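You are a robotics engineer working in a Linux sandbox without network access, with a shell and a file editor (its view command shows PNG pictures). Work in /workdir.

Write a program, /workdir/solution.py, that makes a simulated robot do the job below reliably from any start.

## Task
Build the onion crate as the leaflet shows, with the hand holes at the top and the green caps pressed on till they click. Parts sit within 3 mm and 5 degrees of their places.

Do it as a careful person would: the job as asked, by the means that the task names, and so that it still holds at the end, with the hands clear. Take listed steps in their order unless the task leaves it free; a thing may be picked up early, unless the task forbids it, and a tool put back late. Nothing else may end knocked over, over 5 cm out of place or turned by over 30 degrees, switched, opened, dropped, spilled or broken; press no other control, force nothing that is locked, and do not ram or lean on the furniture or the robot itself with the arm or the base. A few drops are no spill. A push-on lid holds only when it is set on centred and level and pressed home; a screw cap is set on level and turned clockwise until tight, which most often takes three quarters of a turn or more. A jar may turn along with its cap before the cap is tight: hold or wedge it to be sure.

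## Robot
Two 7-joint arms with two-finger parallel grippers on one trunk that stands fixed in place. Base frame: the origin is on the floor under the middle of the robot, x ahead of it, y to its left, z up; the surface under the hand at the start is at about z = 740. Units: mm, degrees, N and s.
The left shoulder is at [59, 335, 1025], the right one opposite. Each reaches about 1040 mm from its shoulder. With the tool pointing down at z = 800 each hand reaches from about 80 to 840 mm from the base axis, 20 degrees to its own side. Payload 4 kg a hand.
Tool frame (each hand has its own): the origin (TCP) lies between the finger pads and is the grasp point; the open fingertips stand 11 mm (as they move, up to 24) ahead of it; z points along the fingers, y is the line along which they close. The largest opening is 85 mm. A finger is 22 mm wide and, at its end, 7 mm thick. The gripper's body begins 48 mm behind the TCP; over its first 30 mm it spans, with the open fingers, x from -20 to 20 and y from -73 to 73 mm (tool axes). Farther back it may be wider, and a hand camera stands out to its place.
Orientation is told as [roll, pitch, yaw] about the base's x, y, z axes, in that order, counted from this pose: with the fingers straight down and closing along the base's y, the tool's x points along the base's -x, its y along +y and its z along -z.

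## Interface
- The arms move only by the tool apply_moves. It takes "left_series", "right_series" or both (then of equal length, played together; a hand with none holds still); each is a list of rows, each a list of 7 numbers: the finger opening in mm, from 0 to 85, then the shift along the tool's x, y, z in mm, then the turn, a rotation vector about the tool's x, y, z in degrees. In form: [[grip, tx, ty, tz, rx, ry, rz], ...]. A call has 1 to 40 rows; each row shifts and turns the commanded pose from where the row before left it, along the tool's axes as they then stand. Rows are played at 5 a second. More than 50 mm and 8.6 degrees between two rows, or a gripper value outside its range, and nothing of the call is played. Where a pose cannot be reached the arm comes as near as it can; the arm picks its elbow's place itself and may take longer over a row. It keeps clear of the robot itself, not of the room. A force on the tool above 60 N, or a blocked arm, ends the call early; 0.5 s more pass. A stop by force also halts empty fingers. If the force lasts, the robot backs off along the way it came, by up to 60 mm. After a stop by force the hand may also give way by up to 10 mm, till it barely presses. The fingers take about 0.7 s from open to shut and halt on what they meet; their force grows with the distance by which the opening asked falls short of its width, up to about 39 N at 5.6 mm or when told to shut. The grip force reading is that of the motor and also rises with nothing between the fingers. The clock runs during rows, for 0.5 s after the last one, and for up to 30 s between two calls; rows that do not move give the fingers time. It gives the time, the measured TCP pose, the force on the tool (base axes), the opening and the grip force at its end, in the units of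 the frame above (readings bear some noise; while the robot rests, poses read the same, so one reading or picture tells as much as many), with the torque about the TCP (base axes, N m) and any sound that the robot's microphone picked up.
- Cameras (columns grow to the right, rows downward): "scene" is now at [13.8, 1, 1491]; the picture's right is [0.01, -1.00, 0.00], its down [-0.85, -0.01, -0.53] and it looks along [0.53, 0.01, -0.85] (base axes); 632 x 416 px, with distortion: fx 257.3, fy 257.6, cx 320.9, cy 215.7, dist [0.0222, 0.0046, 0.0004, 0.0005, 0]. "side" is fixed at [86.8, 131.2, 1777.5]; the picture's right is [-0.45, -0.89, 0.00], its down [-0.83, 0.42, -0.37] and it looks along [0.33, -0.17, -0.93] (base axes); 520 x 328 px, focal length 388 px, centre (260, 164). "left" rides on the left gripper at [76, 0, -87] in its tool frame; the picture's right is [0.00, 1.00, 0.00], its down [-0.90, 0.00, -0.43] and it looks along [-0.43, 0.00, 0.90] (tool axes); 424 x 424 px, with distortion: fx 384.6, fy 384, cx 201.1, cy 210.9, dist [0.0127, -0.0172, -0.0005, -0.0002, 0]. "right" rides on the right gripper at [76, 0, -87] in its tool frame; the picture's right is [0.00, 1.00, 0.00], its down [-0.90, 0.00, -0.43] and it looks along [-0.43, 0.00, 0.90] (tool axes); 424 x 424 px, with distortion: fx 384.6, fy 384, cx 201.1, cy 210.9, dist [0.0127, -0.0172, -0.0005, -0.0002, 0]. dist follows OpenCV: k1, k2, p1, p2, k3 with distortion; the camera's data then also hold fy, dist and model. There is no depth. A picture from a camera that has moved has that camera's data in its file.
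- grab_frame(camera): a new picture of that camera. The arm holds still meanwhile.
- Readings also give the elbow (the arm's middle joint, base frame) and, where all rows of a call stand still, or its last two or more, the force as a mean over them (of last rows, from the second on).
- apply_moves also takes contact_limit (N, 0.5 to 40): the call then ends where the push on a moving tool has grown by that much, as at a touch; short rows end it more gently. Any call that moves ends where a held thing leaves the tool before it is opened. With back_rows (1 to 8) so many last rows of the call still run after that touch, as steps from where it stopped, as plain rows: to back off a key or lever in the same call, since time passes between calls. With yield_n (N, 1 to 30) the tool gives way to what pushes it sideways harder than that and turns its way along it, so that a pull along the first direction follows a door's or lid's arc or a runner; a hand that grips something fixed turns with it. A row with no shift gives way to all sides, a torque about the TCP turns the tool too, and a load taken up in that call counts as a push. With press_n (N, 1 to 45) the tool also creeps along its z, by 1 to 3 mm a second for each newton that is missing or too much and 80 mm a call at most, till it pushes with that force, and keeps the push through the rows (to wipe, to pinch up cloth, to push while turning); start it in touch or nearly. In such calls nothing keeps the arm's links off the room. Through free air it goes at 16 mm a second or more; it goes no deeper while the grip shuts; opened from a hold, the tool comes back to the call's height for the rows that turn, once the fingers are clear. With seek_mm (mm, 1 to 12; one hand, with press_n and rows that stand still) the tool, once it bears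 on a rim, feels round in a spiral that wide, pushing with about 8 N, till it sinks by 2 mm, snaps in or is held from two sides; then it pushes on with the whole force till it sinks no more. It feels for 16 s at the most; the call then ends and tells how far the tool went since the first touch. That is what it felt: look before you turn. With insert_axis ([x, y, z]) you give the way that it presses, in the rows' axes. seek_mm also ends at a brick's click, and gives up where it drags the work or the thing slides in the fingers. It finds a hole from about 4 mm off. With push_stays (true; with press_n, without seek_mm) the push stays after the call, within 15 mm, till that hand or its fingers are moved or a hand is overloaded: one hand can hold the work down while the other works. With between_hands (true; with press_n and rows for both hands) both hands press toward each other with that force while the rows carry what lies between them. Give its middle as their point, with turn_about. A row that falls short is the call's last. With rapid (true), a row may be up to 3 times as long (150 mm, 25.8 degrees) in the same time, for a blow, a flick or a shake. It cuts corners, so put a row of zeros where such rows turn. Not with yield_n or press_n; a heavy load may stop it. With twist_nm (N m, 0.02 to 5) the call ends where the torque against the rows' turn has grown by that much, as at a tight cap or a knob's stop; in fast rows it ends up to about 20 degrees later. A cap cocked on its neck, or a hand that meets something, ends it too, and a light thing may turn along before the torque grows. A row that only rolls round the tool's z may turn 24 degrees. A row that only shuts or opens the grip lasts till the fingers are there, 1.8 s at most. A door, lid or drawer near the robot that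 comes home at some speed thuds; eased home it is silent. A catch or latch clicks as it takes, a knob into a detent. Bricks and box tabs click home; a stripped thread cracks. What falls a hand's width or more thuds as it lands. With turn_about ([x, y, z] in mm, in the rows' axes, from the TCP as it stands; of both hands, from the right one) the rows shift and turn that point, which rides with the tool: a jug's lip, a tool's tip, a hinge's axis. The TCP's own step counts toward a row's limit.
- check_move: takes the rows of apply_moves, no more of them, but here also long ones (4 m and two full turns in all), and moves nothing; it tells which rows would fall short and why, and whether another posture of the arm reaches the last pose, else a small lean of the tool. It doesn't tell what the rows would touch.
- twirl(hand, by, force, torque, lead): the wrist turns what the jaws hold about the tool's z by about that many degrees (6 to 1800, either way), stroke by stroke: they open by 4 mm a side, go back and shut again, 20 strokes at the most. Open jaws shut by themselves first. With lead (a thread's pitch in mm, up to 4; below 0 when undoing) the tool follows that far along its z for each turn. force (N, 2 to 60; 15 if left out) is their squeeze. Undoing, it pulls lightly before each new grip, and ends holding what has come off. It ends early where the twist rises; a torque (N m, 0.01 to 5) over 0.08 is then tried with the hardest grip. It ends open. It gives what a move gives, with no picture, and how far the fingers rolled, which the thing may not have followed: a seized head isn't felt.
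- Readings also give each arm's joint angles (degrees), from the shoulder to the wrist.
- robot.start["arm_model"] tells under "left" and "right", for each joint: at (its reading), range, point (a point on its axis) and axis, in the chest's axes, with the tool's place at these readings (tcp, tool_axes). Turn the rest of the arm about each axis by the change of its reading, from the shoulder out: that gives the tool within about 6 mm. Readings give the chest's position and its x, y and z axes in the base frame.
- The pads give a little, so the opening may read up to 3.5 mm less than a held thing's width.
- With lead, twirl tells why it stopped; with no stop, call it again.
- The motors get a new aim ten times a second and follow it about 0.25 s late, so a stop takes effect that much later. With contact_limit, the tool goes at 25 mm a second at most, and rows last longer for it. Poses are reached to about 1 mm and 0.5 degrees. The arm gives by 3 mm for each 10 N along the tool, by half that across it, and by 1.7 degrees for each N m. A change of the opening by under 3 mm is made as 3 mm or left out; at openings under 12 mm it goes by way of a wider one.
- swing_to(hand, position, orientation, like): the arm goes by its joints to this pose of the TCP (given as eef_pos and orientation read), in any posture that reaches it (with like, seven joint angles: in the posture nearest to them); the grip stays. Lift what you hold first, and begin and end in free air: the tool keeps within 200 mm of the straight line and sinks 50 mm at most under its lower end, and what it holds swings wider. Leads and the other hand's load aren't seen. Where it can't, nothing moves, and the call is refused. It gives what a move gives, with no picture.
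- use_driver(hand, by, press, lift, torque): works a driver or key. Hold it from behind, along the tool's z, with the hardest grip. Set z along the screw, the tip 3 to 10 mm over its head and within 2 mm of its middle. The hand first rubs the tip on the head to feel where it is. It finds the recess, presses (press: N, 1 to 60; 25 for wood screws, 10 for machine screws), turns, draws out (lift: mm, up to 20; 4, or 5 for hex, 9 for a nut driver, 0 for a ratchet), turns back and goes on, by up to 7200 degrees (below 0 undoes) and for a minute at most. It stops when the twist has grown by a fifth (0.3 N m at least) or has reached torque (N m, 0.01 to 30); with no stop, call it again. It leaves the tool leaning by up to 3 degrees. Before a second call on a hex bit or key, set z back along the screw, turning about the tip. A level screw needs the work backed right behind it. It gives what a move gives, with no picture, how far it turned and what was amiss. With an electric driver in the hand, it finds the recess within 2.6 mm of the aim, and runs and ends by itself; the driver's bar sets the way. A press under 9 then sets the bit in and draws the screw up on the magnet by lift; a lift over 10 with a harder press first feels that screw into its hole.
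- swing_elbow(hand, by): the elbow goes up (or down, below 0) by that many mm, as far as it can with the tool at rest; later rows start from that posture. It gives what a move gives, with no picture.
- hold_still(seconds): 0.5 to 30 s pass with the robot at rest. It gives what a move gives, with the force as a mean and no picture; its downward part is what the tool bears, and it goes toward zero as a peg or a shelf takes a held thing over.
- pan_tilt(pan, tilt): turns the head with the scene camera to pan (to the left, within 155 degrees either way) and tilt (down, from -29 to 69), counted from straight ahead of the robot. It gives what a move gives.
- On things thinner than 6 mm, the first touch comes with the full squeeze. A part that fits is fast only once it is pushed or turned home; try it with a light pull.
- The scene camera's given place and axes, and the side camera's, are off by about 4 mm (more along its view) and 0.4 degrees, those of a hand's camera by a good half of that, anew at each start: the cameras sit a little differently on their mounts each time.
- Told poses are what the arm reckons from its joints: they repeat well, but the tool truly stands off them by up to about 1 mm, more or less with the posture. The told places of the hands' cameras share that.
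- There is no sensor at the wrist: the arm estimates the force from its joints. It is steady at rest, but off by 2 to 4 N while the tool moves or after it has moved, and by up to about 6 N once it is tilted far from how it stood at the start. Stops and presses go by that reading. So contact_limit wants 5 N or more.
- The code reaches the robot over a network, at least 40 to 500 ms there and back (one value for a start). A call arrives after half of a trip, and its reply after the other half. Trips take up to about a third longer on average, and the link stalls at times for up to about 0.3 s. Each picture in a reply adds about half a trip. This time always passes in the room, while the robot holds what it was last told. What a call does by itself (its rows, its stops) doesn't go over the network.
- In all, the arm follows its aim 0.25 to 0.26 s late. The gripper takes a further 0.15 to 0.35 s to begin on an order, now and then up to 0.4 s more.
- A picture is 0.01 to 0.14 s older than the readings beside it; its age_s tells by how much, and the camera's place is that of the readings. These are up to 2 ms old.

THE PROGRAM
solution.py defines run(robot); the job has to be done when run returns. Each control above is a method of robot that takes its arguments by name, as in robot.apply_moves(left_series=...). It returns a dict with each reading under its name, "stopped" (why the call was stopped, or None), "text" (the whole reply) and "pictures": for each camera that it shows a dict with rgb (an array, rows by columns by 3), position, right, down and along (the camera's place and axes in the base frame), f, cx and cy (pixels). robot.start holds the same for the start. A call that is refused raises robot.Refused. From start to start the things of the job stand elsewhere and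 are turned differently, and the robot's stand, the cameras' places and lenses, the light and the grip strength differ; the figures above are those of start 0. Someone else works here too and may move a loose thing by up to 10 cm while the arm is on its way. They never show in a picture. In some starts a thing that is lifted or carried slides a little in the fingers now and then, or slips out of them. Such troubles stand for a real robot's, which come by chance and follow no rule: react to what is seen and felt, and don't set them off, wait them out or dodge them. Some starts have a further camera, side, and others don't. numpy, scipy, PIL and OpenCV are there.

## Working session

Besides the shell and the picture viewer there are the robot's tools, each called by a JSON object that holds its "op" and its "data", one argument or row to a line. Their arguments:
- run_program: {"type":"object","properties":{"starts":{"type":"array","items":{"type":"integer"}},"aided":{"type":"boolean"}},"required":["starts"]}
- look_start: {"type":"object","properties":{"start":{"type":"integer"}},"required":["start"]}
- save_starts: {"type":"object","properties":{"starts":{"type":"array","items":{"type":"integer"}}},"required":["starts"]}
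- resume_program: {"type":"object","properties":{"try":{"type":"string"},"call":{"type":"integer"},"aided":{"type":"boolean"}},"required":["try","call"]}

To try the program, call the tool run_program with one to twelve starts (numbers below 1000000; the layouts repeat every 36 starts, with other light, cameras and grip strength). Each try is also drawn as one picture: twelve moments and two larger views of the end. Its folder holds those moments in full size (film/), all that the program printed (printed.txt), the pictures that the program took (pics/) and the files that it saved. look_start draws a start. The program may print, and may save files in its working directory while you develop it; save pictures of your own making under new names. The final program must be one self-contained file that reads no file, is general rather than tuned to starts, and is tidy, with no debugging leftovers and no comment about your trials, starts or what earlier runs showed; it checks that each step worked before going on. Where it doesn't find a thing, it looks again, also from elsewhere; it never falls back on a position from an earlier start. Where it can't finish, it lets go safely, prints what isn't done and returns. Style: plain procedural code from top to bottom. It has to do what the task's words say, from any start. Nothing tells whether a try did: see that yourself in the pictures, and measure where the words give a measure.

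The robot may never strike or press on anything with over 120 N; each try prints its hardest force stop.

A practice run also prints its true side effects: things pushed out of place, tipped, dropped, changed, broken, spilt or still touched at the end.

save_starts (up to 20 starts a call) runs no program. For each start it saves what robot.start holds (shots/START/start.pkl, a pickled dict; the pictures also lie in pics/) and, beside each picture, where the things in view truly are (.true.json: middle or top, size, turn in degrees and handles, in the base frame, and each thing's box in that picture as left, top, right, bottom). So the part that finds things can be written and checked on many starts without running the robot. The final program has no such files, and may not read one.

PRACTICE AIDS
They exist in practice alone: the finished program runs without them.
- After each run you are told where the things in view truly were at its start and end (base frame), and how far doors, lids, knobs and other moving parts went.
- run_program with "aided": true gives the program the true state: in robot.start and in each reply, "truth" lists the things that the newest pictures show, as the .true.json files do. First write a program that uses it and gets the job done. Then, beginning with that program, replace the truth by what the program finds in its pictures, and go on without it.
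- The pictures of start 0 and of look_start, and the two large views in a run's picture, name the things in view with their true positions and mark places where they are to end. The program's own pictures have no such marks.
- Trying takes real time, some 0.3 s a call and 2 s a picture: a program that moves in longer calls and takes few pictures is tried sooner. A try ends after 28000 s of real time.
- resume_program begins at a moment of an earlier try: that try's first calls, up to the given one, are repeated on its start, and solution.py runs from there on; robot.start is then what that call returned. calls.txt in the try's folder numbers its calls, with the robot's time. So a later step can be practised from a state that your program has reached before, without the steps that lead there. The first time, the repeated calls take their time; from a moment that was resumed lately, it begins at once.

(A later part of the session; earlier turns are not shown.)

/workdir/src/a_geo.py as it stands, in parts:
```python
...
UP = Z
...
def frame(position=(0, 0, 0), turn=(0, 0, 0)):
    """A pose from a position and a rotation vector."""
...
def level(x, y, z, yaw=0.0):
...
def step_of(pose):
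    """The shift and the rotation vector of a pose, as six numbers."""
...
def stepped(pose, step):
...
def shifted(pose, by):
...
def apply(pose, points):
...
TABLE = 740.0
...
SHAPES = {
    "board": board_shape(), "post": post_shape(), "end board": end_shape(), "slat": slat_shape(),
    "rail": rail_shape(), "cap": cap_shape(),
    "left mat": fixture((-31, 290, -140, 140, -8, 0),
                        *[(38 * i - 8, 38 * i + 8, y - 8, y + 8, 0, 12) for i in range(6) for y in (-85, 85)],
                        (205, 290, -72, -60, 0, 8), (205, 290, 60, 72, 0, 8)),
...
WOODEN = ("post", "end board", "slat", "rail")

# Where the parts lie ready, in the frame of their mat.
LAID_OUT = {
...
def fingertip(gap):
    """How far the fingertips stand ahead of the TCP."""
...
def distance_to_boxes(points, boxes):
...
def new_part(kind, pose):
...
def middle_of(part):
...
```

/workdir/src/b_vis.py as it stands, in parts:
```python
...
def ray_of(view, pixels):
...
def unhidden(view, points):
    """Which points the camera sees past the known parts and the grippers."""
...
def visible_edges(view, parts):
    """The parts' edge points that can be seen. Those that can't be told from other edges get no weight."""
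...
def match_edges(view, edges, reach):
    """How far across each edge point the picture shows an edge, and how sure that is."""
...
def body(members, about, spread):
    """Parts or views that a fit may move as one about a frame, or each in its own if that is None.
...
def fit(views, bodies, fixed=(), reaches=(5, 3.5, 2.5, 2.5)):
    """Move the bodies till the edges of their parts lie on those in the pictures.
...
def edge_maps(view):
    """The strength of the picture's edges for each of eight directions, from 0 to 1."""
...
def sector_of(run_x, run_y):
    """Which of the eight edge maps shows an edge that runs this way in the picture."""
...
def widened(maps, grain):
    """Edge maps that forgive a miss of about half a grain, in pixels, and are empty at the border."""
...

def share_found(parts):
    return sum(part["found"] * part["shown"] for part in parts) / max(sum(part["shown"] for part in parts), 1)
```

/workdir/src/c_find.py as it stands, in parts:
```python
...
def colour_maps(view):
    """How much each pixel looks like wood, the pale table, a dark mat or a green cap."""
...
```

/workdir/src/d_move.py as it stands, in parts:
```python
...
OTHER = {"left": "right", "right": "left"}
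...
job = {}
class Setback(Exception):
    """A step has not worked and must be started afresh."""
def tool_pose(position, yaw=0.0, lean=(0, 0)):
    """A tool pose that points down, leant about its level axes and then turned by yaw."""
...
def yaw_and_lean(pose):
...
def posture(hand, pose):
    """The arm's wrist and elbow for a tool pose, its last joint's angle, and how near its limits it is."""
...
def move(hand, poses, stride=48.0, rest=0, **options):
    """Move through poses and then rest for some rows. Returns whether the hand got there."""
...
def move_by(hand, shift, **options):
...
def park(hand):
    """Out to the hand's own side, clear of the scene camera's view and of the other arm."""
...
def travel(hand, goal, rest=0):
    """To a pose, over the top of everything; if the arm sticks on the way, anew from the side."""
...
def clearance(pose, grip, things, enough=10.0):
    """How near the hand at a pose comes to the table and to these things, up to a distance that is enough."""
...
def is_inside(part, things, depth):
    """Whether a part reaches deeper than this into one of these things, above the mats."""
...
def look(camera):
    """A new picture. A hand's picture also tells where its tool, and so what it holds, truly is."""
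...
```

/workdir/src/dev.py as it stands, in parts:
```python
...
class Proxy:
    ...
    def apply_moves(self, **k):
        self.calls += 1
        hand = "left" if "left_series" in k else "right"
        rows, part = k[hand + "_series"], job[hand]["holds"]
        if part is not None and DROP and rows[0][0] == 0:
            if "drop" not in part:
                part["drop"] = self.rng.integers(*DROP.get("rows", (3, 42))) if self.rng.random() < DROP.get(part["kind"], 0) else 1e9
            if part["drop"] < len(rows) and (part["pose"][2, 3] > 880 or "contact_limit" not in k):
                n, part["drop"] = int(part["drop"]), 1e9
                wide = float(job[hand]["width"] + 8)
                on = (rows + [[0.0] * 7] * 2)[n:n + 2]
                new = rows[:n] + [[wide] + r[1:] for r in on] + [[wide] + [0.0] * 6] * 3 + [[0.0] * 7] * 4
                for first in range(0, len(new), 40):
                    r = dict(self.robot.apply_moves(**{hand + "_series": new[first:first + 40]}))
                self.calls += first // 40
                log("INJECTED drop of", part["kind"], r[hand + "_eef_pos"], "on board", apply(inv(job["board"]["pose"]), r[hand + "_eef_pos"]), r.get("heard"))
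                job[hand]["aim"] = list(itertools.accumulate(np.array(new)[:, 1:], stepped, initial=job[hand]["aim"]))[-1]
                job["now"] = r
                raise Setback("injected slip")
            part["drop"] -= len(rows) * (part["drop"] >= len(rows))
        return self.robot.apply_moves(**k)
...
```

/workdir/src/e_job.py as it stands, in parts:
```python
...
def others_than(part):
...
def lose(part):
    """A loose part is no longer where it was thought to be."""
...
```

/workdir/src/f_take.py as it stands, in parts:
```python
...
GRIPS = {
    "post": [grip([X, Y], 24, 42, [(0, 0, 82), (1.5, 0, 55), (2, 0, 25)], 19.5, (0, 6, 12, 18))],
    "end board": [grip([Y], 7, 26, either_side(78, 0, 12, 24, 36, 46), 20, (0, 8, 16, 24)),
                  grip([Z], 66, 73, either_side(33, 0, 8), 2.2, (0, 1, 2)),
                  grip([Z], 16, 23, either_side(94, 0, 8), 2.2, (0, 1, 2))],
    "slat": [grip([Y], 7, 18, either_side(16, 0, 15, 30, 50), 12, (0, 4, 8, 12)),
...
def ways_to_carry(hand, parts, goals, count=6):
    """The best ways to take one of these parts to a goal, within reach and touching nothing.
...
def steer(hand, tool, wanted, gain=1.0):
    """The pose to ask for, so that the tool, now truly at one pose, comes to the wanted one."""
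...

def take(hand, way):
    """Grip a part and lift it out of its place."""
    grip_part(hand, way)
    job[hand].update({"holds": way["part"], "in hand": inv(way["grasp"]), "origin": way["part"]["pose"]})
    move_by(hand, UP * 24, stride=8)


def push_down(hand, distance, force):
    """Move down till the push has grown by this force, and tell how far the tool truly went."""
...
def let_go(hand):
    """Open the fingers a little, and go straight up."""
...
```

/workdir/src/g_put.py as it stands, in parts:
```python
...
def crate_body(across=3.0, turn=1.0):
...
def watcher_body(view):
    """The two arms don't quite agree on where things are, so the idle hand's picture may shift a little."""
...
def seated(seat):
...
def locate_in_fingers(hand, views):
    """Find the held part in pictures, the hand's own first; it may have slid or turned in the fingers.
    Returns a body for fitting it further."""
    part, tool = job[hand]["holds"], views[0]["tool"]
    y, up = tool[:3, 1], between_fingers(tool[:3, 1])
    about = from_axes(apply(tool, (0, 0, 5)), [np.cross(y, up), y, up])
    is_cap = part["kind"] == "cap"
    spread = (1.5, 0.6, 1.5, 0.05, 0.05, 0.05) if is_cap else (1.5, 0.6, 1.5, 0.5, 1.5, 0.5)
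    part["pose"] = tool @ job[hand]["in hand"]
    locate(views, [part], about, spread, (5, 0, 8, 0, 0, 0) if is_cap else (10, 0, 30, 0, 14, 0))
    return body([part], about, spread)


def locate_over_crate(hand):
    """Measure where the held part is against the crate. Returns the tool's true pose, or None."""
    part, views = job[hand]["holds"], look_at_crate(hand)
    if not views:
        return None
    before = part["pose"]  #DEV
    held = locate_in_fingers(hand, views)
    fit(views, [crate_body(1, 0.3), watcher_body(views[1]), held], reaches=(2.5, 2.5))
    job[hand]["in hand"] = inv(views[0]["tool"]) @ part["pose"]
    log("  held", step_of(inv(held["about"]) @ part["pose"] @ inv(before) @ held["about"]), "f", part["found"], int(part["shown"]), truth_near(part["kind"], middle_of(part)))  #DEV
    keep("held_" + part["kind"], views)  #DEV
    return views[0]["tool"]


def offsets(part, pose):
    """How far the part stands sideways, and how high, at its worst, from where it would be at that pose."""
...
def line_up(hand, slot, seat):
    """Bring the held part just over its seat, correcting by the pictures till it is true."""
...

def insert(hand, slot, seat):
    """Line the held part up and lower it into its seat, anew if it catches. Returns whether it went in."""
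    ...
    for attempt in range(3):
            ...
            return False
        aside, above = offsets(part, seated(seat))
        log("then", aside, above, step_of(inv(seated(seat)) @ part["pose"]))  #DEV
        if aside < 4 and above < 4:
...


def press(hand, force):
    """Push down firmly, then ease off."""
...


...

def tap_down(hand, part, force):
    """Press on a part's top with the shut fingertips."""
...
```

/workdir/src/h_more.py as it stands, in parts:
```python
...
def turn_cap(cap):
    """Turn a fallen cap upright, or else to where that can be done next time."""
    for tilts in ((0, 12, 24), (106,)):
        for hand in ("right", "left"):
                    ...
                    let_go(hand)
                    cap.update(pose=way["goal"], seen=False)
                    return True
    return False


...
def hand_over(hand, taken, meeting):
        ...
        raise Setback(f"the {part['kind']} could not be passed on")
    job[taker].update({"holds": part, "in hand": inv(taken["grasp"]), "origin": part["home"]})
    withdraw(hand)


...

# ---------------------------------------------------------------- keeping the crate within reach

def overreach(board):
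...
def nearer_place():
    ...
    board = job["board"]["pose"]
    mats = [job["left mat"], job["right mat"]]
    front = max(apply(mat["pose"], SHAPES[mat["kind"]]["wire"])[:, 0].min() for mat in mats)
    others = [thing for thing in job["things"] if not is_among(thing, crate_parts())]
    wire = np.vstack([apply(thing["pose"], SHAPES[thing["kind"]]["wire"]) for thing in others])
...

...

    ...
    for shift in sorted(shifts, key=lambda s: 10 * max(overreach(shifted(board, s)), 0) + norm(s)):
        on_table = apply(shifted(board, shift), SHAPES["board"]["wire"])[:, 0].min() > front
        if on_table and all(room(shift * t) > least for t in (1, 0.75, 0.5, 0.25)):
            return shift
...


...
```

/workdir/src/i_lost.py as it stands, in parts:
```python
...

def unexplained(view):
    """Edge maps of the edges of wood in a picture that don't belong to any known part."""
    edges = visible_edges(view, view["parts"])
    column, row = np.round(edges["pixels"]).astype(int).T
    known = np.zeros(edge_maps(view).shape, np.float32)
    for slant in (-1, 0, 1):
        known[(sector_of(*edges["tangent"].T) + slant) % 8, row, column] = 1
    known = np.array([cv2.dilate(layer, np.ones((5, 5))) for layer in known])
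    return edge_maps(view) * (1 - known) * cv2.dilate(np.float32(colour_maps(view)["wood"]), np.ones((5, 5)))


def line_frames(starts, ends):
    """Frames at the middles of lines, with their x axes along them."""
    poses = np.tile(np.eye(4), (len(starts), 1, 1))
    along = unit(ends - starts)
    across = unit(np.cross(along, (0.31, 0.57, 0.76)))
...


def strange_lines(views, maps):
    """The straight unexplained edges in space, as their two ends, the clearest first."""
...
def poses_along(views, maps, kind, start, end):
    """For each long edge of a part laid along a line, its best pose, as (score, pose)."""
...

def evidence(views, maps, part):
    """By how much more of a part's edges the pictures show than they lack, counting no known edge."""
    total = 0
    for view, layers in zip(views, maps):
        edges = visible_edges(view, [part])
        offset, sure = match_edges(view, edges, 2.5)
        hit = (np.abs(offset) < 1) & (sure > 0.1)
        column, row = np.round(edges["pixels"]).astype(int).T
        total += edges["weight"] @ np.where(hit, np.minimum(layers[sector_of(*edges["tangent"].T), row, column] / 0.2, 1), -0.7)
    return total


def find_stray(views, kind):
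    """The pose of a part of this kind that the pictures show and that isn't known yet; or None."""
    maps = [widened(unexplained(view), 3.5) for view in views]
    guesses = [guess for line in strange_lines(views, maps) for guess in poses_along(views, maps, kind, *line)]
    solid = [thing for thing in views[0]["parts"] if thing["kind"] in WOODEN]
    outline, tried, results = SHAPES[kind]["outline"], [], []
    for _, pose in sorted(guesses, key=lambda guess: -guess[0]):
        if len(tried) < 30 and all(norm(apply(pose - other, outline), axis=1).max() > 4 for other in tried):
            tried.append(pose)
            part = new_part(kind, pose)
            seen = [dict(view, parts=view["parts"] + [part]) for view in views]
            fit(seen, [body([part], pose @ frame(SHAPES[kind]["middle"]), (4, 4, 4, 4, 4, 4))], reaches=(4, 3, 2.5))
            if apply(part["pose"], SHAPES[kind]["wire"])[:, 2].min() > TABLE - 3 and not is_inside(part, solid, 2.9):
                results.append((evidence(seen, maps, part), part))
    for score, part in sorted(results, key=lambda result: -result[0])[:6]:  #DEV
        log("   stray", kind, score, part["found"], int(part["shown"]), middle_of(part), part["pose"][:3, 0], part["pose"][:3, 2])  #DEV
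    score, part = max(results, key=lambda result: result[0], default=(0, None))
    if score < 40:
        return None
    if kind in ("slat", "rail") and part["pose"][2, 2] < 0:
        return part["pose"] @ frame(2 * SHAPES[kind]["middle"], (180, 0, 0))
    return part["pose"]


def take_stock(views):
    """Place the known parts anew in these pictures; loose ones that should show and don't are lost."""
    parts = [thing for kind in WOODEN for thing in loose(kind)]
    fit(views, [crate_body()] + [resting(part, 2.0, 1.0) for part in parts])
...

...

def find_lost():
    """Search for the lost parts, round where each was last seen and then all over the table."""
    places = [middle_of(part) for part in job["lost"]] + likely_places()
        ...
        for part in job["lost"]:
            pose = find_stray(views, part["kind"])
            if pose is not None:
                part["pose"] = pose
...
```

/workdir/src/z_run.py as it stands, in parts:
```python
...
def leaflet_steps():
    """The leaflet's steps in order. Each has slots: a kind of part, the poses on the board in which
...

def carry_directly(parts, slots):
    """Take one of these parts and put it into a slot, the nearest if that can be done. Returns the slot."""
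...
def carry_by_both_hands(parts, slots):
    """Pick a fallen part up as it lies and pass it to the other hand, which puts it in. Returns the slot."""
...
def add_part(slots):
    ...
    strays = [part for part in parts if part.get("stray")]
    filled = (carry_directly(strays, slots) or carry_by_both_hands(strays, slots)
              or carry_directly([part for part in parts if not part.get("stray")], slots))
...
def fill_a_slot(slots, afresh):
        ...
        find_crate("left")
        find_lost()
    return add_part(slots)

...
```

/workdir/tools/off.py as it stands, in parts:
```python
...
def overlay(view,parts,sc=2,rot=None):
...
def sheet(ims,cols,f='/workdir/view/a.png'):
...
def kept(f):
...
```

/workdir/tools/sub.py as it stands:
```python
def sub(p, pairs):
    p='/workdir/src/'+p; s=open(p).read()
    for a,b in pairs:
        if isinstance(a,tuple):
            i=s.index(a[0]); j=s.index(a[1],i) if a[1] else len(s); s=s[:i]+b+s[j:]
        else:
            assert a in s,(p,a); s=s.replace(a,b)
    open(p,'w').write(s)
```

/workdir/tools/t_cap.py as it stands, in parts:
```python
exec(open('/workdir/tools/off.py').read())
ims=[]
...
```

```bash
cd /workdir && python3 - <<'E'
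exec(open('tools/sub.py').read())
sub('a_geo.py',[('''# Where the parts lie ready''','''# The turns after which a part has the same outline, but its grooves or its hand hole elsewhere.
LOOK_ALIKES = {"post": [level(0, 0, 0, yaw) for yaw in (90, 180, 270)], "end board": [frame((0, 0, 102), (180, 0, 0))]}

# Where the parts lie ready''')])
sub('b_vis.py',[('''def share_found(parts):''','''def at_edges(maps, edges):
    column, row = np.round(edges["pixels"]).astype(int).T
    return maps[sector_of(*edges["tangent"].T), row, column]


def tell_which_way_round(views, part, margin):
    """Turn a part's pose to a look-alike, if the pictures show its grooves or hole there better by a margin."""
    poses = [part["pose"]] + [part["pose"] @ turn for turn in LOOK_ALIKES.get(part["kind"], [])]
    scores = np.r_[margin, np.zeros(len(poses) - 1)]
    for view in views:
        maps = widened(edge_maps(view), 2.0)
        for k, part["pose"] in enumerate(poses):
            edges = visible_edges(view, [part])
            scores[k] += (edges["weight"] + edges["size"]) / 2 @ (at_edges(maps, edges) - 0.35)
    if len(poses) > 1: log("   round", scores - scores[0])  #DEV
    part["pose"] = poses[scores.argmax()]


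def share_found(parts):''')])
sub('i_lost.py',[(('def unexplained(view):','def line_frames'),'''def unexplained(view):
    """Edge maps of the edges of wood in a picture that belong neither to a known part nor to the leaflet."""
    edges = visible_edges(view, view["parts"])
    column, row = np.round(edges["pixels"]).astype(int).T
    known = np.zeros(edge_maps(view).shape, np.float32)
    for slant in (-1, 0, 1):
        known[(sector_of(*edges["tangent"].T) + slant) % 8, row, column] = 1
    known = np.array([cv2.dilate(layer, np.ones((5, 5))) for layer in known])
    rays = ray_of(view, np.argwhere(np.isfinite(known[0]))[:, ::-1])
    beside = unhidden(dict(view, hands=[], parts=[job["leaflet"]]), view["pose"][:3, 3] + 2000 * rays)
    wood = cv2.dilate(np.float32(colour_maps(view)["wood"]), np.ones((5, 5)))
    return edge_maps(view) * (1 - known) * wood * beside.reshape(wood.shape)


'''),
(('def evidence(views','def take_stock'),'''def evidence(views, maps, part):
    """By how much more of a part's edges the pictures show than they lack, counting no known edge."""
    total = 0
    for view, layers in zip(views, maps):
        edges = visible_edges(view, [part])
        offset, sure = match_edges(view, edges, 2.5)
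        hit = (np.abs(offset) < np.where(edges["weight"] > 0, 1, 2.5)) & (sure > 0.1)
        total += (edges["weight"] + edges["size"]) / 2 @ np.where(hit, np.minimum(at_edges(layers, edges) / 0.2, 1), -1.2)
    return total


def find_stray(views, kind, expected):
    """The pose of a part of this kind that the pictures show and that isn't known yet; or None.
    The expected poses are tried first, then those that fit the unexplained lines."""
    maps = [widened(unexplained(view), 3.5) for view in views]
    guesses = [guess for line in strange_lines(views, maps) for guess in poses_along(views, maps, kind, *line)]
    solid = [thing for thing in views[0]["parts"] if thing["kind"] in WOODEN]
    form, tried, results = SHAPES[kind], [], []
    for pose in expected + [pose for _, pose in sorted(guesses, key=lambda guess: -guess[0])]:
        if len(tried) < 30 + len(expected) and all(norm(apply(pose - other, form["outline"]), axis=1).max() > 4 for other in tried):
            tried.append(pose)
            part = new_part(kind, pose)
            seen = [dict(view, parts=view["parts"] + [part]) for view in views]
            fit(seen, [body([part], pose @ frame(form["middle"]), (4, 4, 4, 4, 4, 4))], reaches=(4, 3, 2.5))
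            if apply(part["pose"], form["wire"])[:, 2].min() > TABLE - 3 and not is_inside(part, solid, 2.9):
                rests_level = np.abs(part["pose"][2, :3]).max() > np.cos(np.radians(6))
                results.append((evidence(seen, maps, part) * (1.15 if rests_level else 1), part, seen))
    for score, part, _ in sorted(results, key=lambda result: -result[0])[:3]:  #DEV
        log("   stray", kind, score, part["found"], int(part["shown"]), middle_of(part), part["pose"][:3, 0], part["pose"][:3, 2])  #DEV
    score, part, seen = max(results, key=lambda result: result[0], default=(0, None, None))
    if score < 50:
        return None
    tell_which_way_round(seen, part, 0)
    if kind in ("slat", "rail") and part["pose"][2, 2] < 0:
        return part["pose"] @ frame(2 * form["middle"], (180, 0, 0))
    return part["pose"]


''')])
E
cat > tools/t_stray.py <<'E'
exec(open('/workdir/tools/off.py').read())
import time
def log(*a): print(*[round(float(x),2) if isinstance(x,(float,np.floating)) else x for x in a])
ims=[]
for f in sys.argv[1:]:
    vs=[v for v in kept(f) if v['camera']!='scene']; P=vs[0]['parts']; kind=f.split('lost_')[1][:-4].replace('_',' ')
    for name in ('board','leaflet'): job[name]=[p for p in P if p['kind']==name][0]
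    seats=[seated(s['seats'][0]) for st in leaflet_steps() for s in st if s['kind']==kind]
    seats=[s for s in seats if all(norm(s[:3,3]-p['pose'][:3,3])>5 for p in P if p['kind']==kind)]
    print(f); t=time.time(); p=find_stray(vs,kind,seats[:4]); print('      t %.1f'%(time.time()-t))
    part=[new_part(kind,p)] if p is not None else []
    P+=part
    for v in vs[:4]:
        im=overlay(v,part,1); cv2.putText(im,f.split('/')[-2][4:]+' '+f.split('/')[-1][:4],(3,14),0,0.5,(0,255,255),1); ims.append(im)
sheet(ims,4)
E
python3 tools/t_stray.py runs/018_start7/k03[89]_lost* runs/018_start7/k04[2-7]_lost* runs/018_start3/k02[679]_lost* runs/018_start3/k031_lost* runs/018_start12/k08[36]_lost* runs/018_start12/k09[57]_lost* 2>&1 | cut -c1-150
```

```text
runs/018_start7/k038_lost_end_board.pkl
   stray end board 445.93 0.84 672 [ 543.19 -124.99  809.26] [1.  0.1 0. ] [-0. -0.  1.]
   stray end board -201.76 0.46 687 [ 542.43 -156.35  808.87] [-0.05  0.52  0.85] [1.  0.1 0. ]
   stray end board -215.29 0.46 639 [ 542.2  -152.29  806.9 ] [ 0.05 -0.45 -0.89] [1.   0.1  0.01]
   round [  0.   -19.68]
      t 9.2
runs/018_start7/k039_lost_end_board.pkl
   stray end board 98.2 0.82 163 [ 542.35 -125.63  808.9 ] [0.99 0.11 0.01] [-0.01 -0.01  1.  ]
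   stray end board -21.06 0.35 29 [523.03  83.81 810.12] [0.99 0.1  0.  ] [-0.   -0.03  1.  ]
   stray end board -169.01 0.32 331 [ 564.94 -110.05  808.25] [0.99 0.06 0.08] [-0.07 -0.24  0.97]
   round [ 0.   -8.35]
      t 15.8
runs/018_start7/k042_lost_end_board.pkl
   stray end board 131.88 0.88 176 [ 542.35 -125.68  809.02] [0.99 0.11 0.  ] [-0. -0.  1.]
   stray end board -43.77 0.21 43 [522.77  83.89 809.33] [ 0.99  0.11 -0.  ] [ 0.   -0.03  1.  ]
   stray end board -332.05 0.29 369 [605.43 -79.91 803.78] [ 0.05 -0.01  1.  ] [ 0.19 -0.98 -0.02]
   round [ 0.   -9.18]
      t 12.1
runs/018_start7/k043_lost_end_board.pkl
   stray end board 354.93 0.81 570 [ 542.29 -125.08  808.97] [1.   0.1  0.01] [-0.01  0.    1.  ]
   stray end board 32.18 0.61 510 [ 538.66 -112.12  802.85] [ 0.03 -0.22  0.97] [ 1.    0.1  -0.01]
   stray end board 31.28 0.62 506 [ 538.67 -112.05  802.87] [-0.03  0.23 -0.97] [ 1.    0.1  -0.01]
   round [  0.   -23.39]
      t 13.4
runs/018_start7/k044_lost_end_board.pkl
   stray end board 459.73 0.85 634 [ 542.13 -125.    808.76] [1.  0.1 0. ] [-0. -0.  1.]
   stray end board 48.3 0.61 537 [ 539.22 -107.72  802.86] [-0.03  0.3  -0.95] [-0.99 -0.1  -0.  ]
   stray end board 46.72 0.61 538 [ 539.24 -107.68  802.87] [ 0.03 -0.3   0.95] [0.99 0.1  0.  ]
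   round [  0.   -16.87]
      t 11.2
runs/018_start7/k047_lost_end_board.pkl
   stray end board 461.46 0.87 606 [ 543.24 -124.9   809.02] [1.  0.1 0. ] [-0. -0.  1.]
   stray end board 19.28 0.61 549 [ 539.16 -108.73  802.79] [ 0.02 -0.28  0.96] [0.99 0.1  0.01]
   stray end board -253.96 0.42 712 [ 543.05 -156.87  812.47] [-0.06  0.55  0.83] [0.99 0.1  0.  ]
   round [  0.   -17.28]
      t 10.2
runs/018_start3/k026_lost_post.pkl
   stray post 389.68 0.77 553 [ 511.07 -158.92  761.89] [-0.07  0.01 -1.  ] [-0.08 -1.   -0.  ]
   stray post 389.65 0.8 544 [ 511.11 -158.47  761.69] [-0.07  0.01 -1.  ] [-0.08 -1.   -0.01]
   stray post 388.99 0.8 544 [ 511.11 -158.48  761.64] [-0.07  0.02 -1.  ] [-0.08 -1.   -0.01]
   round [  0.   -41.06 -52.5  -11.31]
      t 6.7
runs/018_start3/k027_lost_post.pkl
   stray post 433.27 0.86 486 [ 512.33 -158.86  761.25] [-1.    0.08 -0.04] [-0.08 -1.   -0.01]
   stray post 406.7 0.85 430 [ 512.3  -158.85  761.69] [ 0.04  0.   -1.  ] [-0.08 -1.   -0.  ]
   stray post 404.09 0.84 436 [ 512.3  -158.84  761.74] [ 0.04  0.   -1.  ] [-0.08 -1.   -0.  ]
   round [  0.   -20.18 -51.68 -30.89]
      t 6.3
runs/018_start3/k029_lost_post.pkl
   stray post 439.16 0.88 425 [ 512.15 -158.83  761.54] [-1.    0.08 -0.04] [-0.08 -1.   -0.02]
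   stray post 432.08 0.88 426 [ 512.17 -158.83  761.39] [-1.    0.08 -0.04] [-0.08 -1.   -0.02]
   stray post 426.66 0.9 390 [ 511.46 -158.76  760.94] [-1.    0.08  0.04] [-0.08 -1.   -0.02]
   round [  0.   -12.54 -47.9  -34.97]
      t 6.3
runs/018_start3/k031_lost_post.pkl
   stray post 438.92 0.86 427 [ 512.54 -158.76  761.44] [-1.    0.08 -0.05] [-0.08 -1.   -0.01]
   stray post 434.99 0.86 426 [ 512.54 -158.73  761.47] [-1.    0.08 -0.05] [-0.08 -1.   -0.02]
   stray post 430.27 0.9 399 [ 511.59 -158.81  760.92] [-1.    0.08  0.05] [-0.08 -1.   -0.01]
   round [  0.   -11.81 -47.78 -35.38]
      t 6.1
runs/018_start12/k083_lost_rail.pkl
   stray rail 730.94 0.91 491 [579.64 367.04 761.09] [ 0.05 -1.   -0.  ] [ 0.01 -0.    1.  ]
   stray rail 730.14 0.88 550 [579.75 367.01 761.03] [ 0.05 -1.    0.  ] [-0.02 -0.   -1.  ]
   stray rail 725.16 0.93 512 [579.75 367.01 761.02] [-0.05  1.    0.  ] [0.03 0.   1.  ]
      t 6.8
runs/018_start12/k086_lost_rail.pkl
   stray rail 702.37 0.88 539 [574.66 366.85 761.14] [ 0.05 -1.   -0.  ] [0.03 0.   1.  ]
   stray rail 694.18 0.88 532 [574.73 366.84 761.23] [ 0.05 -1.    0.  ] [0. 0. 1.]
   stray rail 692.9 0.82 629 [574.7  366.86 761.17] [-0.05  1.   -0.  ] [-0.  0.  1.]
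      t 6.8
runs/018_start12/k095_lost_rail.pkl
   stray rail 693.57 0.89 495 [574.75 366.78 761.15] [ 0.05 -1.   -0.  ] [-0.02 -0.    1.  ]
   stray rail 690.45 0.85 572 [574.67 366.77 761.07] [ 0.05 -1.   -0.  ] [ 0.  0. -1.]
   stray rail 690.1 0.9 512 [574.77 366.77 761.17] [-0.05  1.    0.  ] [ 0.01  0.   -1.  ]
      t 6.7
runs/018_start12/k097_lost_rail.pkl
   stray rail 705.95 0.87 551 [574.89 366.69 760.96] [ 0.05 -1.    0.  ] [-0.01 -0.   -1.  ]
   stray rail 700.83 0.76 740 [575.02 366.72 760.9 ] [-0.05  1.   -0.  ] [-0.02  0.    1.  ]
   stray rail 700.08 0.87 564 [574.86 366.69 760.96] [ 0.05 -1.    0.  ] [0.02 0.   1.  ]
      t 7.0
```

```bash
cd /workdir && sed -n 255,285p runs/018_start12/log.txt | cut -c1-190; echo; sed -n 66,84p runs/014_start7/log.txt | cut -c1-190; echo; sed -n 280,300p runs/014_start5/log.txt | cut -c1-190
```

```text
 697.0 gripped True 6.7 [0.6, -1.5, 1.9]
 702.4   crate [ 0.04  0.82 -0.22] 0.75 3 237 [0.23 1.23 0.62]
 702.4   held [ 0.95  0.11  0.15  0.8   0.1  -0.18] f 0.9 203 (array([-0.78, -0.54, -0.82]), 176.0, 1)
 702.4   off [-1.13 -1.39 54.82  0.84 -0.63  0.1 ] 2.54
 707.8   crate [ 1.28 -0.49  0.4 ] 0.76 3 231 [1.33 0.71 0.67]
 707.8   held [ 0.35 -0.07  0.08  0.59 -0.24 -0.17] f 0.89 221 (array([-1.43, -0.27, -1.08]), 176.0, 1)
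 707.8   off [-0.49  0.94  0.08  0.62 -0.18 -0.52] 1.9
 711.2   crate [-0.62  0.03  0.28] 0.76 3 231 [0.77 0.73 0.69]
 711.2   held [-0.22  0.2  -0.32  0.97 -0.08  0.24] f 0.84 222 (array([-1.14, -0.55, -0.51]), 176.0, 1)
 711.2   off [-0.54  1.27 -0.49  1.11 -0.21 -0.59] 2.36
 714.6   crate [0.11 0.19 0.01] 0.74 3 231 [0.92 0.9  0.73]
 714.6   held [-0.07 -0.1   0.28  0.48  0.12  0.2 ] f 0.91 187 (array([-1.03, -1.57, -0.91]), 177.0, 2)
 714.6   off [ 0.07  0.05 -0.09  0.6   0.43  0.08] 0.56
 719.6   push 76.69 8 stopped [ -0.1   0.5 -57.3] [-1.2, 0.5, 0.9]
 719.6 down short 16.39
 722.6   push 21.39 16 - [  0.3  -0.3 -17.1] [-1.3, 3.1, 7.6]
 722.6   crate [-0.02  0.57 -0.07] 0.76 3 211 [0.01 1.95 0.14]
 722.6   held [-1.15  0.01  1.63 -0.05 -0.36 -0.42] f 0.81 190 (array([-0.46, -0.97, -0.16]), 176.0, 2)
 722.6 then 1.49 1.2 [-0.4  -0.2   0.16  0.8  -0.58 -0.34]
 726.0   push 11.2 14 stopped [ 0.4  0.1 -0.7] [0.0, 1.2, 1.9]
 731.4   crate [-1.26 -0.82 -0.23] 0.73 3 238 [-0.14  0.8   0.59]
 731.4 placed [-0.11 -0.44 -0.37 -0.37 -0.02 -0.  ] 0.94 0.46 -0.32  (array([ 0.64, -0.33,  0.37]), 176.0, 0)
 731.4 CHECKPOINT call 442 slat 2 cpu 76.76
 731.4 WAY left slat 0.72 room (2.0, 12) grasp [ 0.01  0.   39.92] [-0.    0.01] rolls -73 36
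 740.2 take slat [-0.08  0.41  0.    0.12 -0.   -0.09] found 0.95 261 lag [ 0.95  0.86 -0.27] (array([-0.  , -0.09, -0.  ]), -90.0, 0)
 746.1 gripped True 6.7 [0.1, -2.0, 1.0]
 751.3   crate [ 0.06 -0.04  0.06] 0.77 3 146 [-0.17  1.07  0.54]
 751.3   held [ 0.17  0.23  0.35 -0.77  0.18 -0.08] f 0.98 253 (array([-0.1 , -0.28, -0.43]), -4.0, 1)
 751.3   off [ 2.84  0.98 55.43 -1.    0.75 -0.64] 4.29
 756.5   crate [ 0.13  0.28 -0.1 ] 0.77 3 138 [-0.07  1.4   0.65]
 756.5   held [-0.06  0.04 -0.09 -1.02 -0.    0.01] f 0.93 262 (array([ 0.18, -0.19, -0.11]), -3.0, 1)

 219.3   held [ 5.51  1.2  -5.48 -0.17 -0.73 -0.31] f 0.72 244 (array([ 0.35, -4.19,  5.53]), 95.0, 0)
 219.3   off [ 6.62  1.4  -5.53 -0.09 -0.69 -0.14] 6.96
 224.2   crate [0.28 0.08 0.09] 0.79 349 [-1.6  -1.3  -1.01]
 224.2   held [-0.05  0.1   0.1  -0.03 -0.11 -0.07] f 0.66 270 (array([ 0.19, -4.02,  4.93]), 95.0, 0)
 224.2   off [ 1.14  0.05  0.08 -0.1  -0.3  -0.22] 1.25
 229.6   crate [-0.1  -0.14  0.07] 0.81 346 [-1.59 -1.37 -1.1 ]
 229.6   held [-0.12 -0.03  0.07 -0.08  0.14 -0.01] f 0.72 254 (array([ 0.38, -3.87,  4.9 ]), 95.0, 1)
 229.6   off [-0.84 -0.45  0.1  -0.04  0.37 -0.26] 1.09
 233.9   push 22.88 8 stopped [-0.3  0.  -9. ] [-0.5, -0.6, -0.7]
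 233.9 down short 10.88
 236.4   push 18.88 18 stopped [ 0.5  0.4 -0.8] [-0.4, -0.3, -1.1]
 236.4   crate [-0.03 -0.22 -0.02] 0.79 327 [-1.67 -1.42 -1.02]
 236.4   held [-0.41  0.32  2.24  0.    0.48 -0.07] f 0.65 266 (array([ 0.43, -3.36,  3.51]), 95.0, 2)
 236.4 then 2.07 12.38
 253.4   crate [-0.69 -0.55  0.02] 0.82 397 [-2.13 -1.36 -1.08]
 253.4   held [-0.69 -0.32 -0.51 -0.15 -1.46  0.76] f 0.7 254 (array([ 0.02, -3.55,  2.78]), 95.0, 0)
 253.4   off [  0.2    0.48 158.25  -0.27  -1.61   0.66] 3.53
 265.0   crate [ 0.3  -0.2   0.09] 0.9 342 [ 1.52 -0.95  0.14]
 265.0   held [-3.96 -1.3   3.26  0.22  1.86  0.1 ] f 0.92 215 (array([-1.83,  1.26, -0.36]), 95.0, 2)

 859.0    hole 0.19 [-0.46  0.84  0.28]
 859.0 cap [ 275.14 -255.32  759.5 ] tilt 0.0 0.77
 859.0 WAY right cap 0.67 room (2.3, 0) grasp [ 1.3   2.26 26.77] [ -0. -10.] rolls -12 -61
 873.2 take cap [-0.09  0.82 -0.   -0.    0.   -0.  ] found 0.83 24 lag [-1.02 -0.95 -0.07] (array([  9.95, 131.5 ,  -0.5 ]), 141.0, 0)
 879.0 gripped True 23.7 [-0.6, -2.0, -1.2]
 884.2   crate [-0.17 -1.56  0.05] 0.82 209 [-0.13 -1.05  0.86]
 884.2   held [ 0.74 -0.11 -0.65 -0.   -0.   -0.  ] f 0.81 47 (array([-185.81,  -89.35, -172.49]), 141.0, 0)
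 884.2   off [ 0.83  0.06 33.69  0.03  0.06  0.08] 0.84
 889.1   crate [0.05 0.08 0.11] 0.75 216 [-0.17 -1.08  0.95]
 889.1   held [-0.38 -0.01  0.03 -0.   -0.   -0.  ] f 0.75 45 (array([-185.77,  -90.51, -139.24]), 141.0, 0)
 889.1   off [-0.53 -0.17  0.44  0.03  0.08 -0.52] 0.56
 892.2   push 18.74 8 stopped [ 1.3  0.5 -6.4] [1.4, -1.6, 2.0]
 892.2 down short 9.34
 892.2   crate [ 0.16 -0.36 -0.31] 0.76 219 [-0.24 -1.    0.71]
 892.2   held [ 0.17  0.   -0.11 -0.   -0.   -0.  ] f 0.78 44 (array([-186.43,  -91.15, -132.91]), 141.0, 0)
 892.2 then 1.86 9.41
 902.9    home right [-28.4, 10.7, 1.4, 88.3, -0.5, 80.9, 120.1]
 902.9    check left 9 row 5, 6, 7, 8, 9 (row 5: joint 6 at its end (1 is at the shoulder); short by 14.0 mm and 11.0 degrees; anothe
 902.9    check left 9 row 5, 6, 7, 8, 9 (row 5: joint 6 at its end (1 is at the shoulder); short by 32.0 mm and 24.0 degrees; anothe
 902.9    check left 9 row 5, 6, 7, 8, 9 (row 5: joint 6 at its end (1 is at the shoulder); short by 29.0 mm and 25.0 degrees; anothe
 917.3   crate [0.   0.56 0.  ] 0.85 91 [-0.9  -0.14  1.12]
```

```bash
cd /workdir && python3 - <<'E'
exec(open('tools/sub.py').read())
sub('g_put.py',[
('''    spread = (1.5, 0.6, 1.5, 0.05, 0.05, 0.05) if is_cap else (1.5, 0.6, 1.5, 0.5, 1.5, 0.5)
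    part["pose"] = tool @ job[hand]["in hand"]
''','''    spread = (1.5, 0.6, 1.5, 0.05, 0.05, 0.05) if is_cap else (1.5, 0.6, 1.5, 0.2, 1.5, 0.2)
    slide = step_of(job[hand]["in hand"] @ inv(job[hand]["as gripped"])) * (1, 0, 1, 0, 1, 0)
    part["pose"] = stepped(tool, slide) @ job[hand]["as gripped"]
'''),
('''    """Find the held part in pictures, the hand's own first; it may have slid or turned in the fingers.
    Returns a body for fitting it further."""''','''    """Find the held part in pictures, the hand's own first; it may have slid or turned between the pads.
    Returns a body for fitting it further."""'''),
('''    held = locate_in_fingers(hand, views)
    fit(views, [crate_body(1, 0.3), watcher_body(views[1]), held], reaches=(2.5, 2.5))''','''    held = locate_in_fingers(hand, views)
    fit(views, [crate_body(1, 0.3), watcher_body(views[1]), held], reaches=(2.5, 2.5))'''),
('''    return body([part], about, spread)
''','''    return body([part], about, np.array(spread) * (1, 1, 1, 0.5, 1, 0.5))
'''),
(('def insert(hand','def press('),'''def lower(hand, slot, seat):
    """Lower the held part, looking again where it may have caught. Returns whether it went in.
    A slat with one end caught would only turn in the fingers, so its first push is a short one."""
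    part = job[hand]["holds"]
    is_peg = part["kind"] in ("post", "cap")
    short = offsets(part, seated(seat))[1]
    for most, force in [(14, 8)] * (part["kind"] == "slat") + [(150, 8), (150, 16)]:
        short -= push_down(hand, min(short + force / 3, most), force)
        log("down short", short)  #DEV
        if short < 4:
            return True
        if force > 8 or not is_peg:
            if locate_over_crate(hand) is None:
                return False
            aside, short = offsets(part, seated(seat))
            log("then", aside, short, step_of(inv(seated(seat)) @ part["pose"]))  #DEV
            if short < 4 or short > slot["entry"] - 3 or aside > 4:
                return short < 4 and aside < 4
    return False


def insert(hand, slot, seat):
    """Line the held part up and lower it into its seat, anew if it catches. Returns whether it went in."""
    part, bias = job[hand]["holds"], np.zeros(3)
    for attempt in range(3):
        if not line_up(hand, slot, shifted(seat, bias)):
            return False
        if lower(hand, slot, seat):
            return True
        drift = apply(inv(job["board"]["pose"]), part["pose"][:3, 3]) - seat[:3, 3]
        bias = np.clip(bias - 0.7 * drift, -1, 1) * (1, 1, 0)
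        lowest = apply(part["pose"], SHAPES[part["kind"]]["outline"])[:, 2].min()
        clear = apply(seated(seat), SHAPES[part["kind"]]["outline"])[:, 2].min() + slot["entry"] + 6
        move_by(hand, UP * max(clear - lowest, 4), stride=10)
    return False


'''),
('''        aside, above = offsets(part, seated(seat))
        log("placed"''','''        tell_which_way_round(views, part, 10)
        aside, above = offsets(part, seated(seat))
        log("placed"'''),
])
sub('f_take.py',[('''    job[hand].update({"holds": way["part"], "in hand": inv(way["grasp"]), "origin": way["part"]["pose"]})
''','''    note_grip(hand, way["part"], way["grasp"], way["part"]["pose"])
'''),
('''def take(hand, way):''','''def note_grip(hand, part, grasp, origin):
    job[hand].update({"holds": part, "as gripped": inv(grasp), "in hand": inv(grasp), "origin": origin})


def take(hand, way):''')])
sub('h_more.py',[('''    job[taker].update({"holds": part, "in hand": inv(taken["grasp"]), "origin": part["home"]})
''','''    note_grip(taker, part, taken["grasp"], part["home"])
''')])
sub('i_lost.py',[('''def find_lost():
    """Search for the lost parts, round where each was last seen and then all over the table."""''','''def find_lost(slots):
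    """Search for the lost parts, round where each was last seen and then all over the table.
    They may also have dropped into one of these slots."""'''),
('''            pose = find_stray(views, part["kind"])
''','''            seats = [seated(slot["seats"][0]) for slot in slots if slot["kind"] == part["kind"]]
            pose = find_stray(views, part["kind"], seats + [part["home"]])
''')])
sub('z_run.py',[('''        find_lost()
''','''        find_lost(slots)
'''),
('''def carry_directly(parts, slots):''','''def already_filled(parts, slots):
    """The slot in which one of these parts has come to sit right by itself; or None."""
    for part, slot in itertools.product(parts, slots):
        for seat in slot["seats"]:
            aside, above = offsets(part, seated(seat))
            if aside < 3.5 and above < 2.2:
                part.update(placed=True, pose=seated(seat))
                return slot
    return None


def carry_directly(parts, slots):'''),
('''    filled = (carry_directly(strays, slots) or''','''    filled = (already_filled(strays, slots) or carry_directly(strays, slots) or'''),
])
E
sed -n '/^def add_part/,/^def empty/p' src/z_run.py
```

```text
def add_part(slots):
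    """Fill one of these slots, with a part that has gone astray if there is one. Returns the slot."""
    kind = slots[0]["kind"]
    if len(crate_parts()) > 1 and overreach(job["board"]["pose"]) > 25:
        draw_crate_nearer()
    parts = upright_caps() if kind == "cap" else loose(kind)
    strays = [part for part in parts if part.get("stray")]
    filled = (already_filled(strays, slots) or carry_directly(strays, slots) or carry_by_both_hands(strays, slots)
              or carry_directly([part for part in parts if not part.get("stray")], slots))
    if filled is None:
        for part in strays:
            lose(part)
        raise Setback(f"no {kind} could be taken")
    return filled


def empty_hands():
```

```bash
cd /workdir && awk '/CHECKPOINT.*cap/{f=1} f' runs/018_start0/log.txt | grep -E "push|short|then|placed|gripped|INJ|^ *[0-9.]+ cap " | cut -c1-170
```

```text
1174.9 cap [ 388.27 -349.31  758.45] tilt 0.0 [-0.  0.  1.] 0.86
1195.2 gripped True 23.1 [-2.0, 0.0, 2.4]
1214.2   push 18.17 8 - [  0.5   1.  -16.4] [-1.9, 1.7, 6.2]
1214.2 down short -1.23
1217.4   push 22.4 28 stopped [ 2.2  0.9 -2.8] [-2.7, 1.0, 2.6]
1223.8 placed [ 0.32 -0.19  0.52  0.    0.   -0.  ] 0.78 0.37 0.52 snap (array([ -90.16,  -55.18, -124.02]), -152.0, 0)
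1251.2 cap [ 329.57 -288.69  758.65] tilt 0.0 [ 0. -0.  1.] 0.84
1270.7 gripped True 23.7 [-2.2, 1.5, 3.2]
1286.2   push 18.98 8 - [  0.5   0.1 -15.8] [-3.1, 2.5, 8.8]
1286.2 down short 0.18
1289.7   push 22.4 28 stopped [ 2.5  0.3 -2.5] [-3.2, 0.8, 5.5]
1296.3 placed [-0.27 -0.04 -0.91  0.   -0.   -0.  ] 0.8 0.27 -0.91 snap (array([-220.21,  -55.43, -122.59]), -152.0, 0)
1322.8 cap [ 486.11 -216.41  758.6 ] tilt 0.0 [0. 0. 1.] 0.9
1344.7 gripped True 23.1 [-2.5, 1.8, 3.5]
1364.9   push 18.52 8 - [  0.3  -0.1 -14. ] [-1.1, 0.2, 9.2]
1364.9 down short 1.52
1368.3   push 22.4 28 - [ 1.3  2.  -2.9] [-6.1, -3.7, 35.9]
1375.6 placed [ 0.17  0.09  0.63 -0.    0.    0.  ] 0.87 0.19 0.63 snap (array([ -90.24, -265.22, -124.13]), -152.0, 0)
1400.3 cap [ 380.12 -129.7   758.49] tilt 0.0 [0. 0. 1.] 0.84
1420.8 gripped True 23.7 [-2.6, 1.6, 2.9]
1438.7 INJECTED drop of cap [598.4, 133.5, 896.7] on board [-103.44   62.99  138.7 ] None
1465.6   push 175.82 7 - [  -0.7    1.  -174.7] [-0.9, 1.6, 5.4]
1502.6 cap [ 379.06 -129.59  758.46] tilt 0.0 [-0. -0.  1.] 0.72
1528.3 gripped True 23.7 [-3.1, 0.6, 0.4]
1544.7   push 18.14 8 - [  0.3   0.  -15.3] [-1.9, 1.7, 8.6]
1544.7 down short -0.16
1548.1   push 22.4 28 - [ 2.3  1.9 -2.9] [-4.3, -0.7, 27.4]
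1555.0 placed [-0.33 -0.01  0.41  0.    0.    0.  ] 0.91 0.33 0.41 snap (array([-0.92, -0.48,  0.09]), 89.0, 0)
```

```bash
cd /workdir && python3 - <<'E'
exec(open('tools/sub.py').read())
sub('g_put.py',[(('def tap_down(hand',None),'''def touching_poses(hand, point, things):
    """Poses in which the shut fingertips touch a point and none of these things, the easiest first."""
    poses = [tool_pose(point, yaw, (0, lean)) @ frame((11 * np.sign(lean), 0, -fingertip(0)))
             for yaw in range(0, 360, 30) for lean in range(-45, 46, 15)]
    poses = [pose for pose in poses if posture(hand, pose)["strain"] < 1 and clearance(pose, 0, things) > 0]
    return sorted(poses, key=lambda pose: posture(hand, pose)["strain"] + 10 * pose[2, 2])


def touch(hand, pose):
    """Bring the shut fingertips down on what lies at a pose."""
    job[hand].update(grip=0, gap=0)
    if not travel(hand, shifted(pose, UP * 25), rest=3):
        return False
    move(hand, [steer(hand, look(hand)["tool"], shifted(pose, UP * 20))], rest=2)
    return push_down(hand, 50, 7) < 45


def tap_down(hand, part, force):
    """Press on a part's top with the shut fingertips."""
    top = apply(part["pose"], (0, 0, SHAPES[part["kind"]]["bounds"][:, 5].max()))
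    for pose in touching_poses(hand, top, others_than(part))[:3]:
        if touch(hand, pose):
            press(hand, force)
            break
    let_go(hand)


''')])
sub('h_more.py',[('''# ---------------------------------------------------------------- keeping the crate within reach
''','''# ---------------------------------------------------------------- drawing a part into the open

def shifts_into_the_open(hand, part):
    """The level shifts that a part is free to make and after which it can be gripped, the best first."""
    wire = apply(part["pose"], SHAPES[part["kind"]]["wire"]) + 2 * UP
    others, choices = others_than(part), []
    for yaw in range(0, 360, 30):
        for distance in range(15, 121, 15):
            shift = level(0, 0, 0, yaw)[:3, 0] * distance
            if (wire + shift)[:, 0].min() < front_edge() - 60 or any(distance_to_boxes(
                    apply(inv(thing["pose"]), wire + shift), SHAPES[thing["kind"]]["boxes"] + (1, -1) * 3) == 0 for thing in others):
                break
            if distance % 30 == 0:
                pose, part["pose"] = part["pose"], shifted(part["pose"], shift)
                ways = ways_to_carry(hand, [part], lambda moved, grasp: [(0, moved["pose"])], 6)
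                part["pose"] = pose
                if len(ways) == 6:
                    choices.append((np.mean([way["cost"] for way in ways]) + abs(distance - 90) / 200, shift))
    return [shift for _, shift in sorted(choices, key=lambda choice: choice[0])]


def draw_into_the_open(part):
    """Slide a part that can't be gripped to a better place, under the shut fingertips. Returns whether that was tried."""
    hand = "left" if middle_of(part)[1] > 0 else "right"
    thickness = np.ptp(SHAPES[part["kind"]]["wire"], axis=0).min()
    points = sorted(GRIPS[part["kind"]][part["kind"] == "end board"]["points"])
    for shift in shifts_into_the_open(hand, part)[:8]:
        for _, x, z in points:
            for pose in touching_poses(hand, apply(part["pose"], (x, 0, z)) + UP * thickness / 2, others_than(part)):
                path = [shifted(pose, shift * t) for t in (0.25, 0.5, 0.75, 1)]
                if all(clearance(step, 0, others_than(part)) > 0 and posture(hand, step)["strain"] < 1 for step in path):
                    log("DRAG", hand, part["kind"], shift, x, z, yaw_and_lean(pose))  #DEV
                    park(OTHER[hand])
                    if touch(hand, pose):
                        move_by(hand, -2.5 * UP, rest=2)
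                        log("   pressing", job["now"][hand + "_ft_force"])  #DEV
                        move_by(hand, shift, stride=5, contact_limit=18)
                    let_go(hand)
                    lose(part)
                    return True
    return False


# ---------------------------------------------------------------- keeping the crate within reach

def front_edge():
    """How near the robot there surely is table: as near as both mats come."""
    return max(apply(job[mat]["pose"], SHAPES[mat]["wire"])[:, 0].min() for mat in ("left mat", "right mat"))

'''),
('''    mats = [job["left mat"], job["right mat"]]
    front = max(apply(mat["pose"], SHAPES[mat["kind"]]["wire"])[:, 0].min() for mat in mats)
''',''),
('''[:, 0].min() > front
''','''[:, 0].min() > front_edge()
'''),
('''    """Turn a fallen cap upright, or else to where that can be done next time."""
    for tilts in ((0, 12, 24), (106,)):''','''    """Set a cap down upright, or else so that it can be turned upright next time."""
    for tilts in ((0, 12, 24), (106,), (90, 135, 180)):'''),
('''                    cap.update(pose=way["goal"], seen=False)
                    return True
    return False
''','''                    cap.update(pose=way["goal"], seen=False)
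                    return True
    return draw_into_the_open(cap)
''')])
sub('z_run.py',[(('    filled = (already_filled','def empty_hands'),'''    filled = already_filled(strays, slots) or carry_directly(strays, slots) or carry_by_both_hands(strays, slots)
    if filled is None and any(draw_into_the_open(part) for part in strays):
        raise Setback(f"a {kind} had to be drawn into the open")
    filled = filled or carry_directly([part for part in parts if not part.get("stray")], slots)
    if filled is None:
        for part in parts:
            if kind != "cap" or not turn_cap(part):
                lose(part)
        raise Setback(f"no {kind} could be taken")
    return filled


''')])
sub('dev.py',[('''                job[hand]["aim"] = list(itertools.accumulate(np.array(new)[:, 1:], stepped, initial=job[hand]["aim"]))[-1]
                job["now"] = r
                raise Setback("injected slip")
''','''                r["stopped"] = "the held thing left the tool; the commanded pose is now the measured one"
                return r
''')])
E
cat tools/t_pass.py | head -50; python3 - <<'E'
import json,glob
import numpy as np
# nearest things
E
```

```text
__name__='x'
exec(open('/workdir/tools/plan.py').read())
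rng=np.random.default_rng(int(sys.argv[1]))
for n in range(int(sys.argv[2])):
    s=rng.integers(36); P=setup(s)
    if overreach(job['board']['pose'])>25: job['board']['pose']=shifted(job['board']['pose'],nearer_place())
    steps=leaflet_steps(); order=[(k,sl) for k,st in enumerate(steps[:-1]) for sl in st]; N=rng.integers(12) if len(sys.argv)<4 else int(sys.argv[3])
    for k,sl in order[:N]: loose(sl['kind'])[0].update(pose=seated(sl['seats'][0]),placed=True)
    slots=[sl for k,sl in order[N:] if k==order[N][0]]; kind=slots[0]['kind']; part=loose(kind)[0]
    while True:
        c=seated(slots[0]['seats'][0])[:3,3]+rng.normal(0,90,3); c[2]=0
        part['pose']=level(*c,rng.uniform(0,360))@frame(turn=(90,0,0))@frame(turn=(0,0,90*rng.integers(4)*(kind=='post')))@frame(-SHAPES[kind]['middle'])
        for z in (TABLE,MAT,TABLE+18):
            part['pose']=shifted(part['pose'],UP*(z+0.3-apply(part['pose'],SHAPES[kind]['wire'])[:,2].min()))
            w=apply(part['pose'],SHAPES[kind]['wire'])
            ok=all(distance_to_boxes(apply(inv(t['pose']),w),SHAPES[t['kind']]['boxes'])>0 for t in others_than(part))
            if ok: break
        if ok: break
    o=f"{s} N{N} {kind} at {middle_of(part).astype(int)} board {apply(inv(P[0]['pose']),middle_of(part)).astype(int)}:"; t=time.time()
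    D=[(h,w) for h in OTHER for sl in slots for w in ways_to_carry(h,[part],lambda p,g:[(0,seated(q)) for q in sl['seats']],1)]
    o+=' direct %s %.0fs'%([(h[0],round(w['cost'],1)) for h,w in D],time.time()-t); t=time.time()
    R=None; usual=USUAL_HAND[kind]
    for hand in (OTHER[usual],usual):
        G=ways_to_carry(hand,[part],leaving_room,12); o+=' %s%d'%(hand[0],len(G))
        for i,given in enumerate(G):
            for taken in ways_to_take_over(OTHER[hand],given,slots)[:3]:
                m=meeting_pose(hand,given,taken)
                if m is not None: R=1; o+=' pass %d c%.1f w%d %s / c%.1f %s lean %d lift %d; rolls %d %d'%(i,given['cost'],given['how']['width'],given['grasp'][:3,3].astype(int),taken['cost'],taken['grasp'][:3,3].astype(int),angle_between(taken['grasp'][:3,2],-UP),taken['room'][1],posture(hand,m@given['grasp'])['roll'],posture(OTHER[hand],m@taken['grasp'])['roll']); break
            if R: break
        if R: break
    print(o,'' if R else 'NOPASS','%.0fs'%(time.time()-t),flush=True)
```

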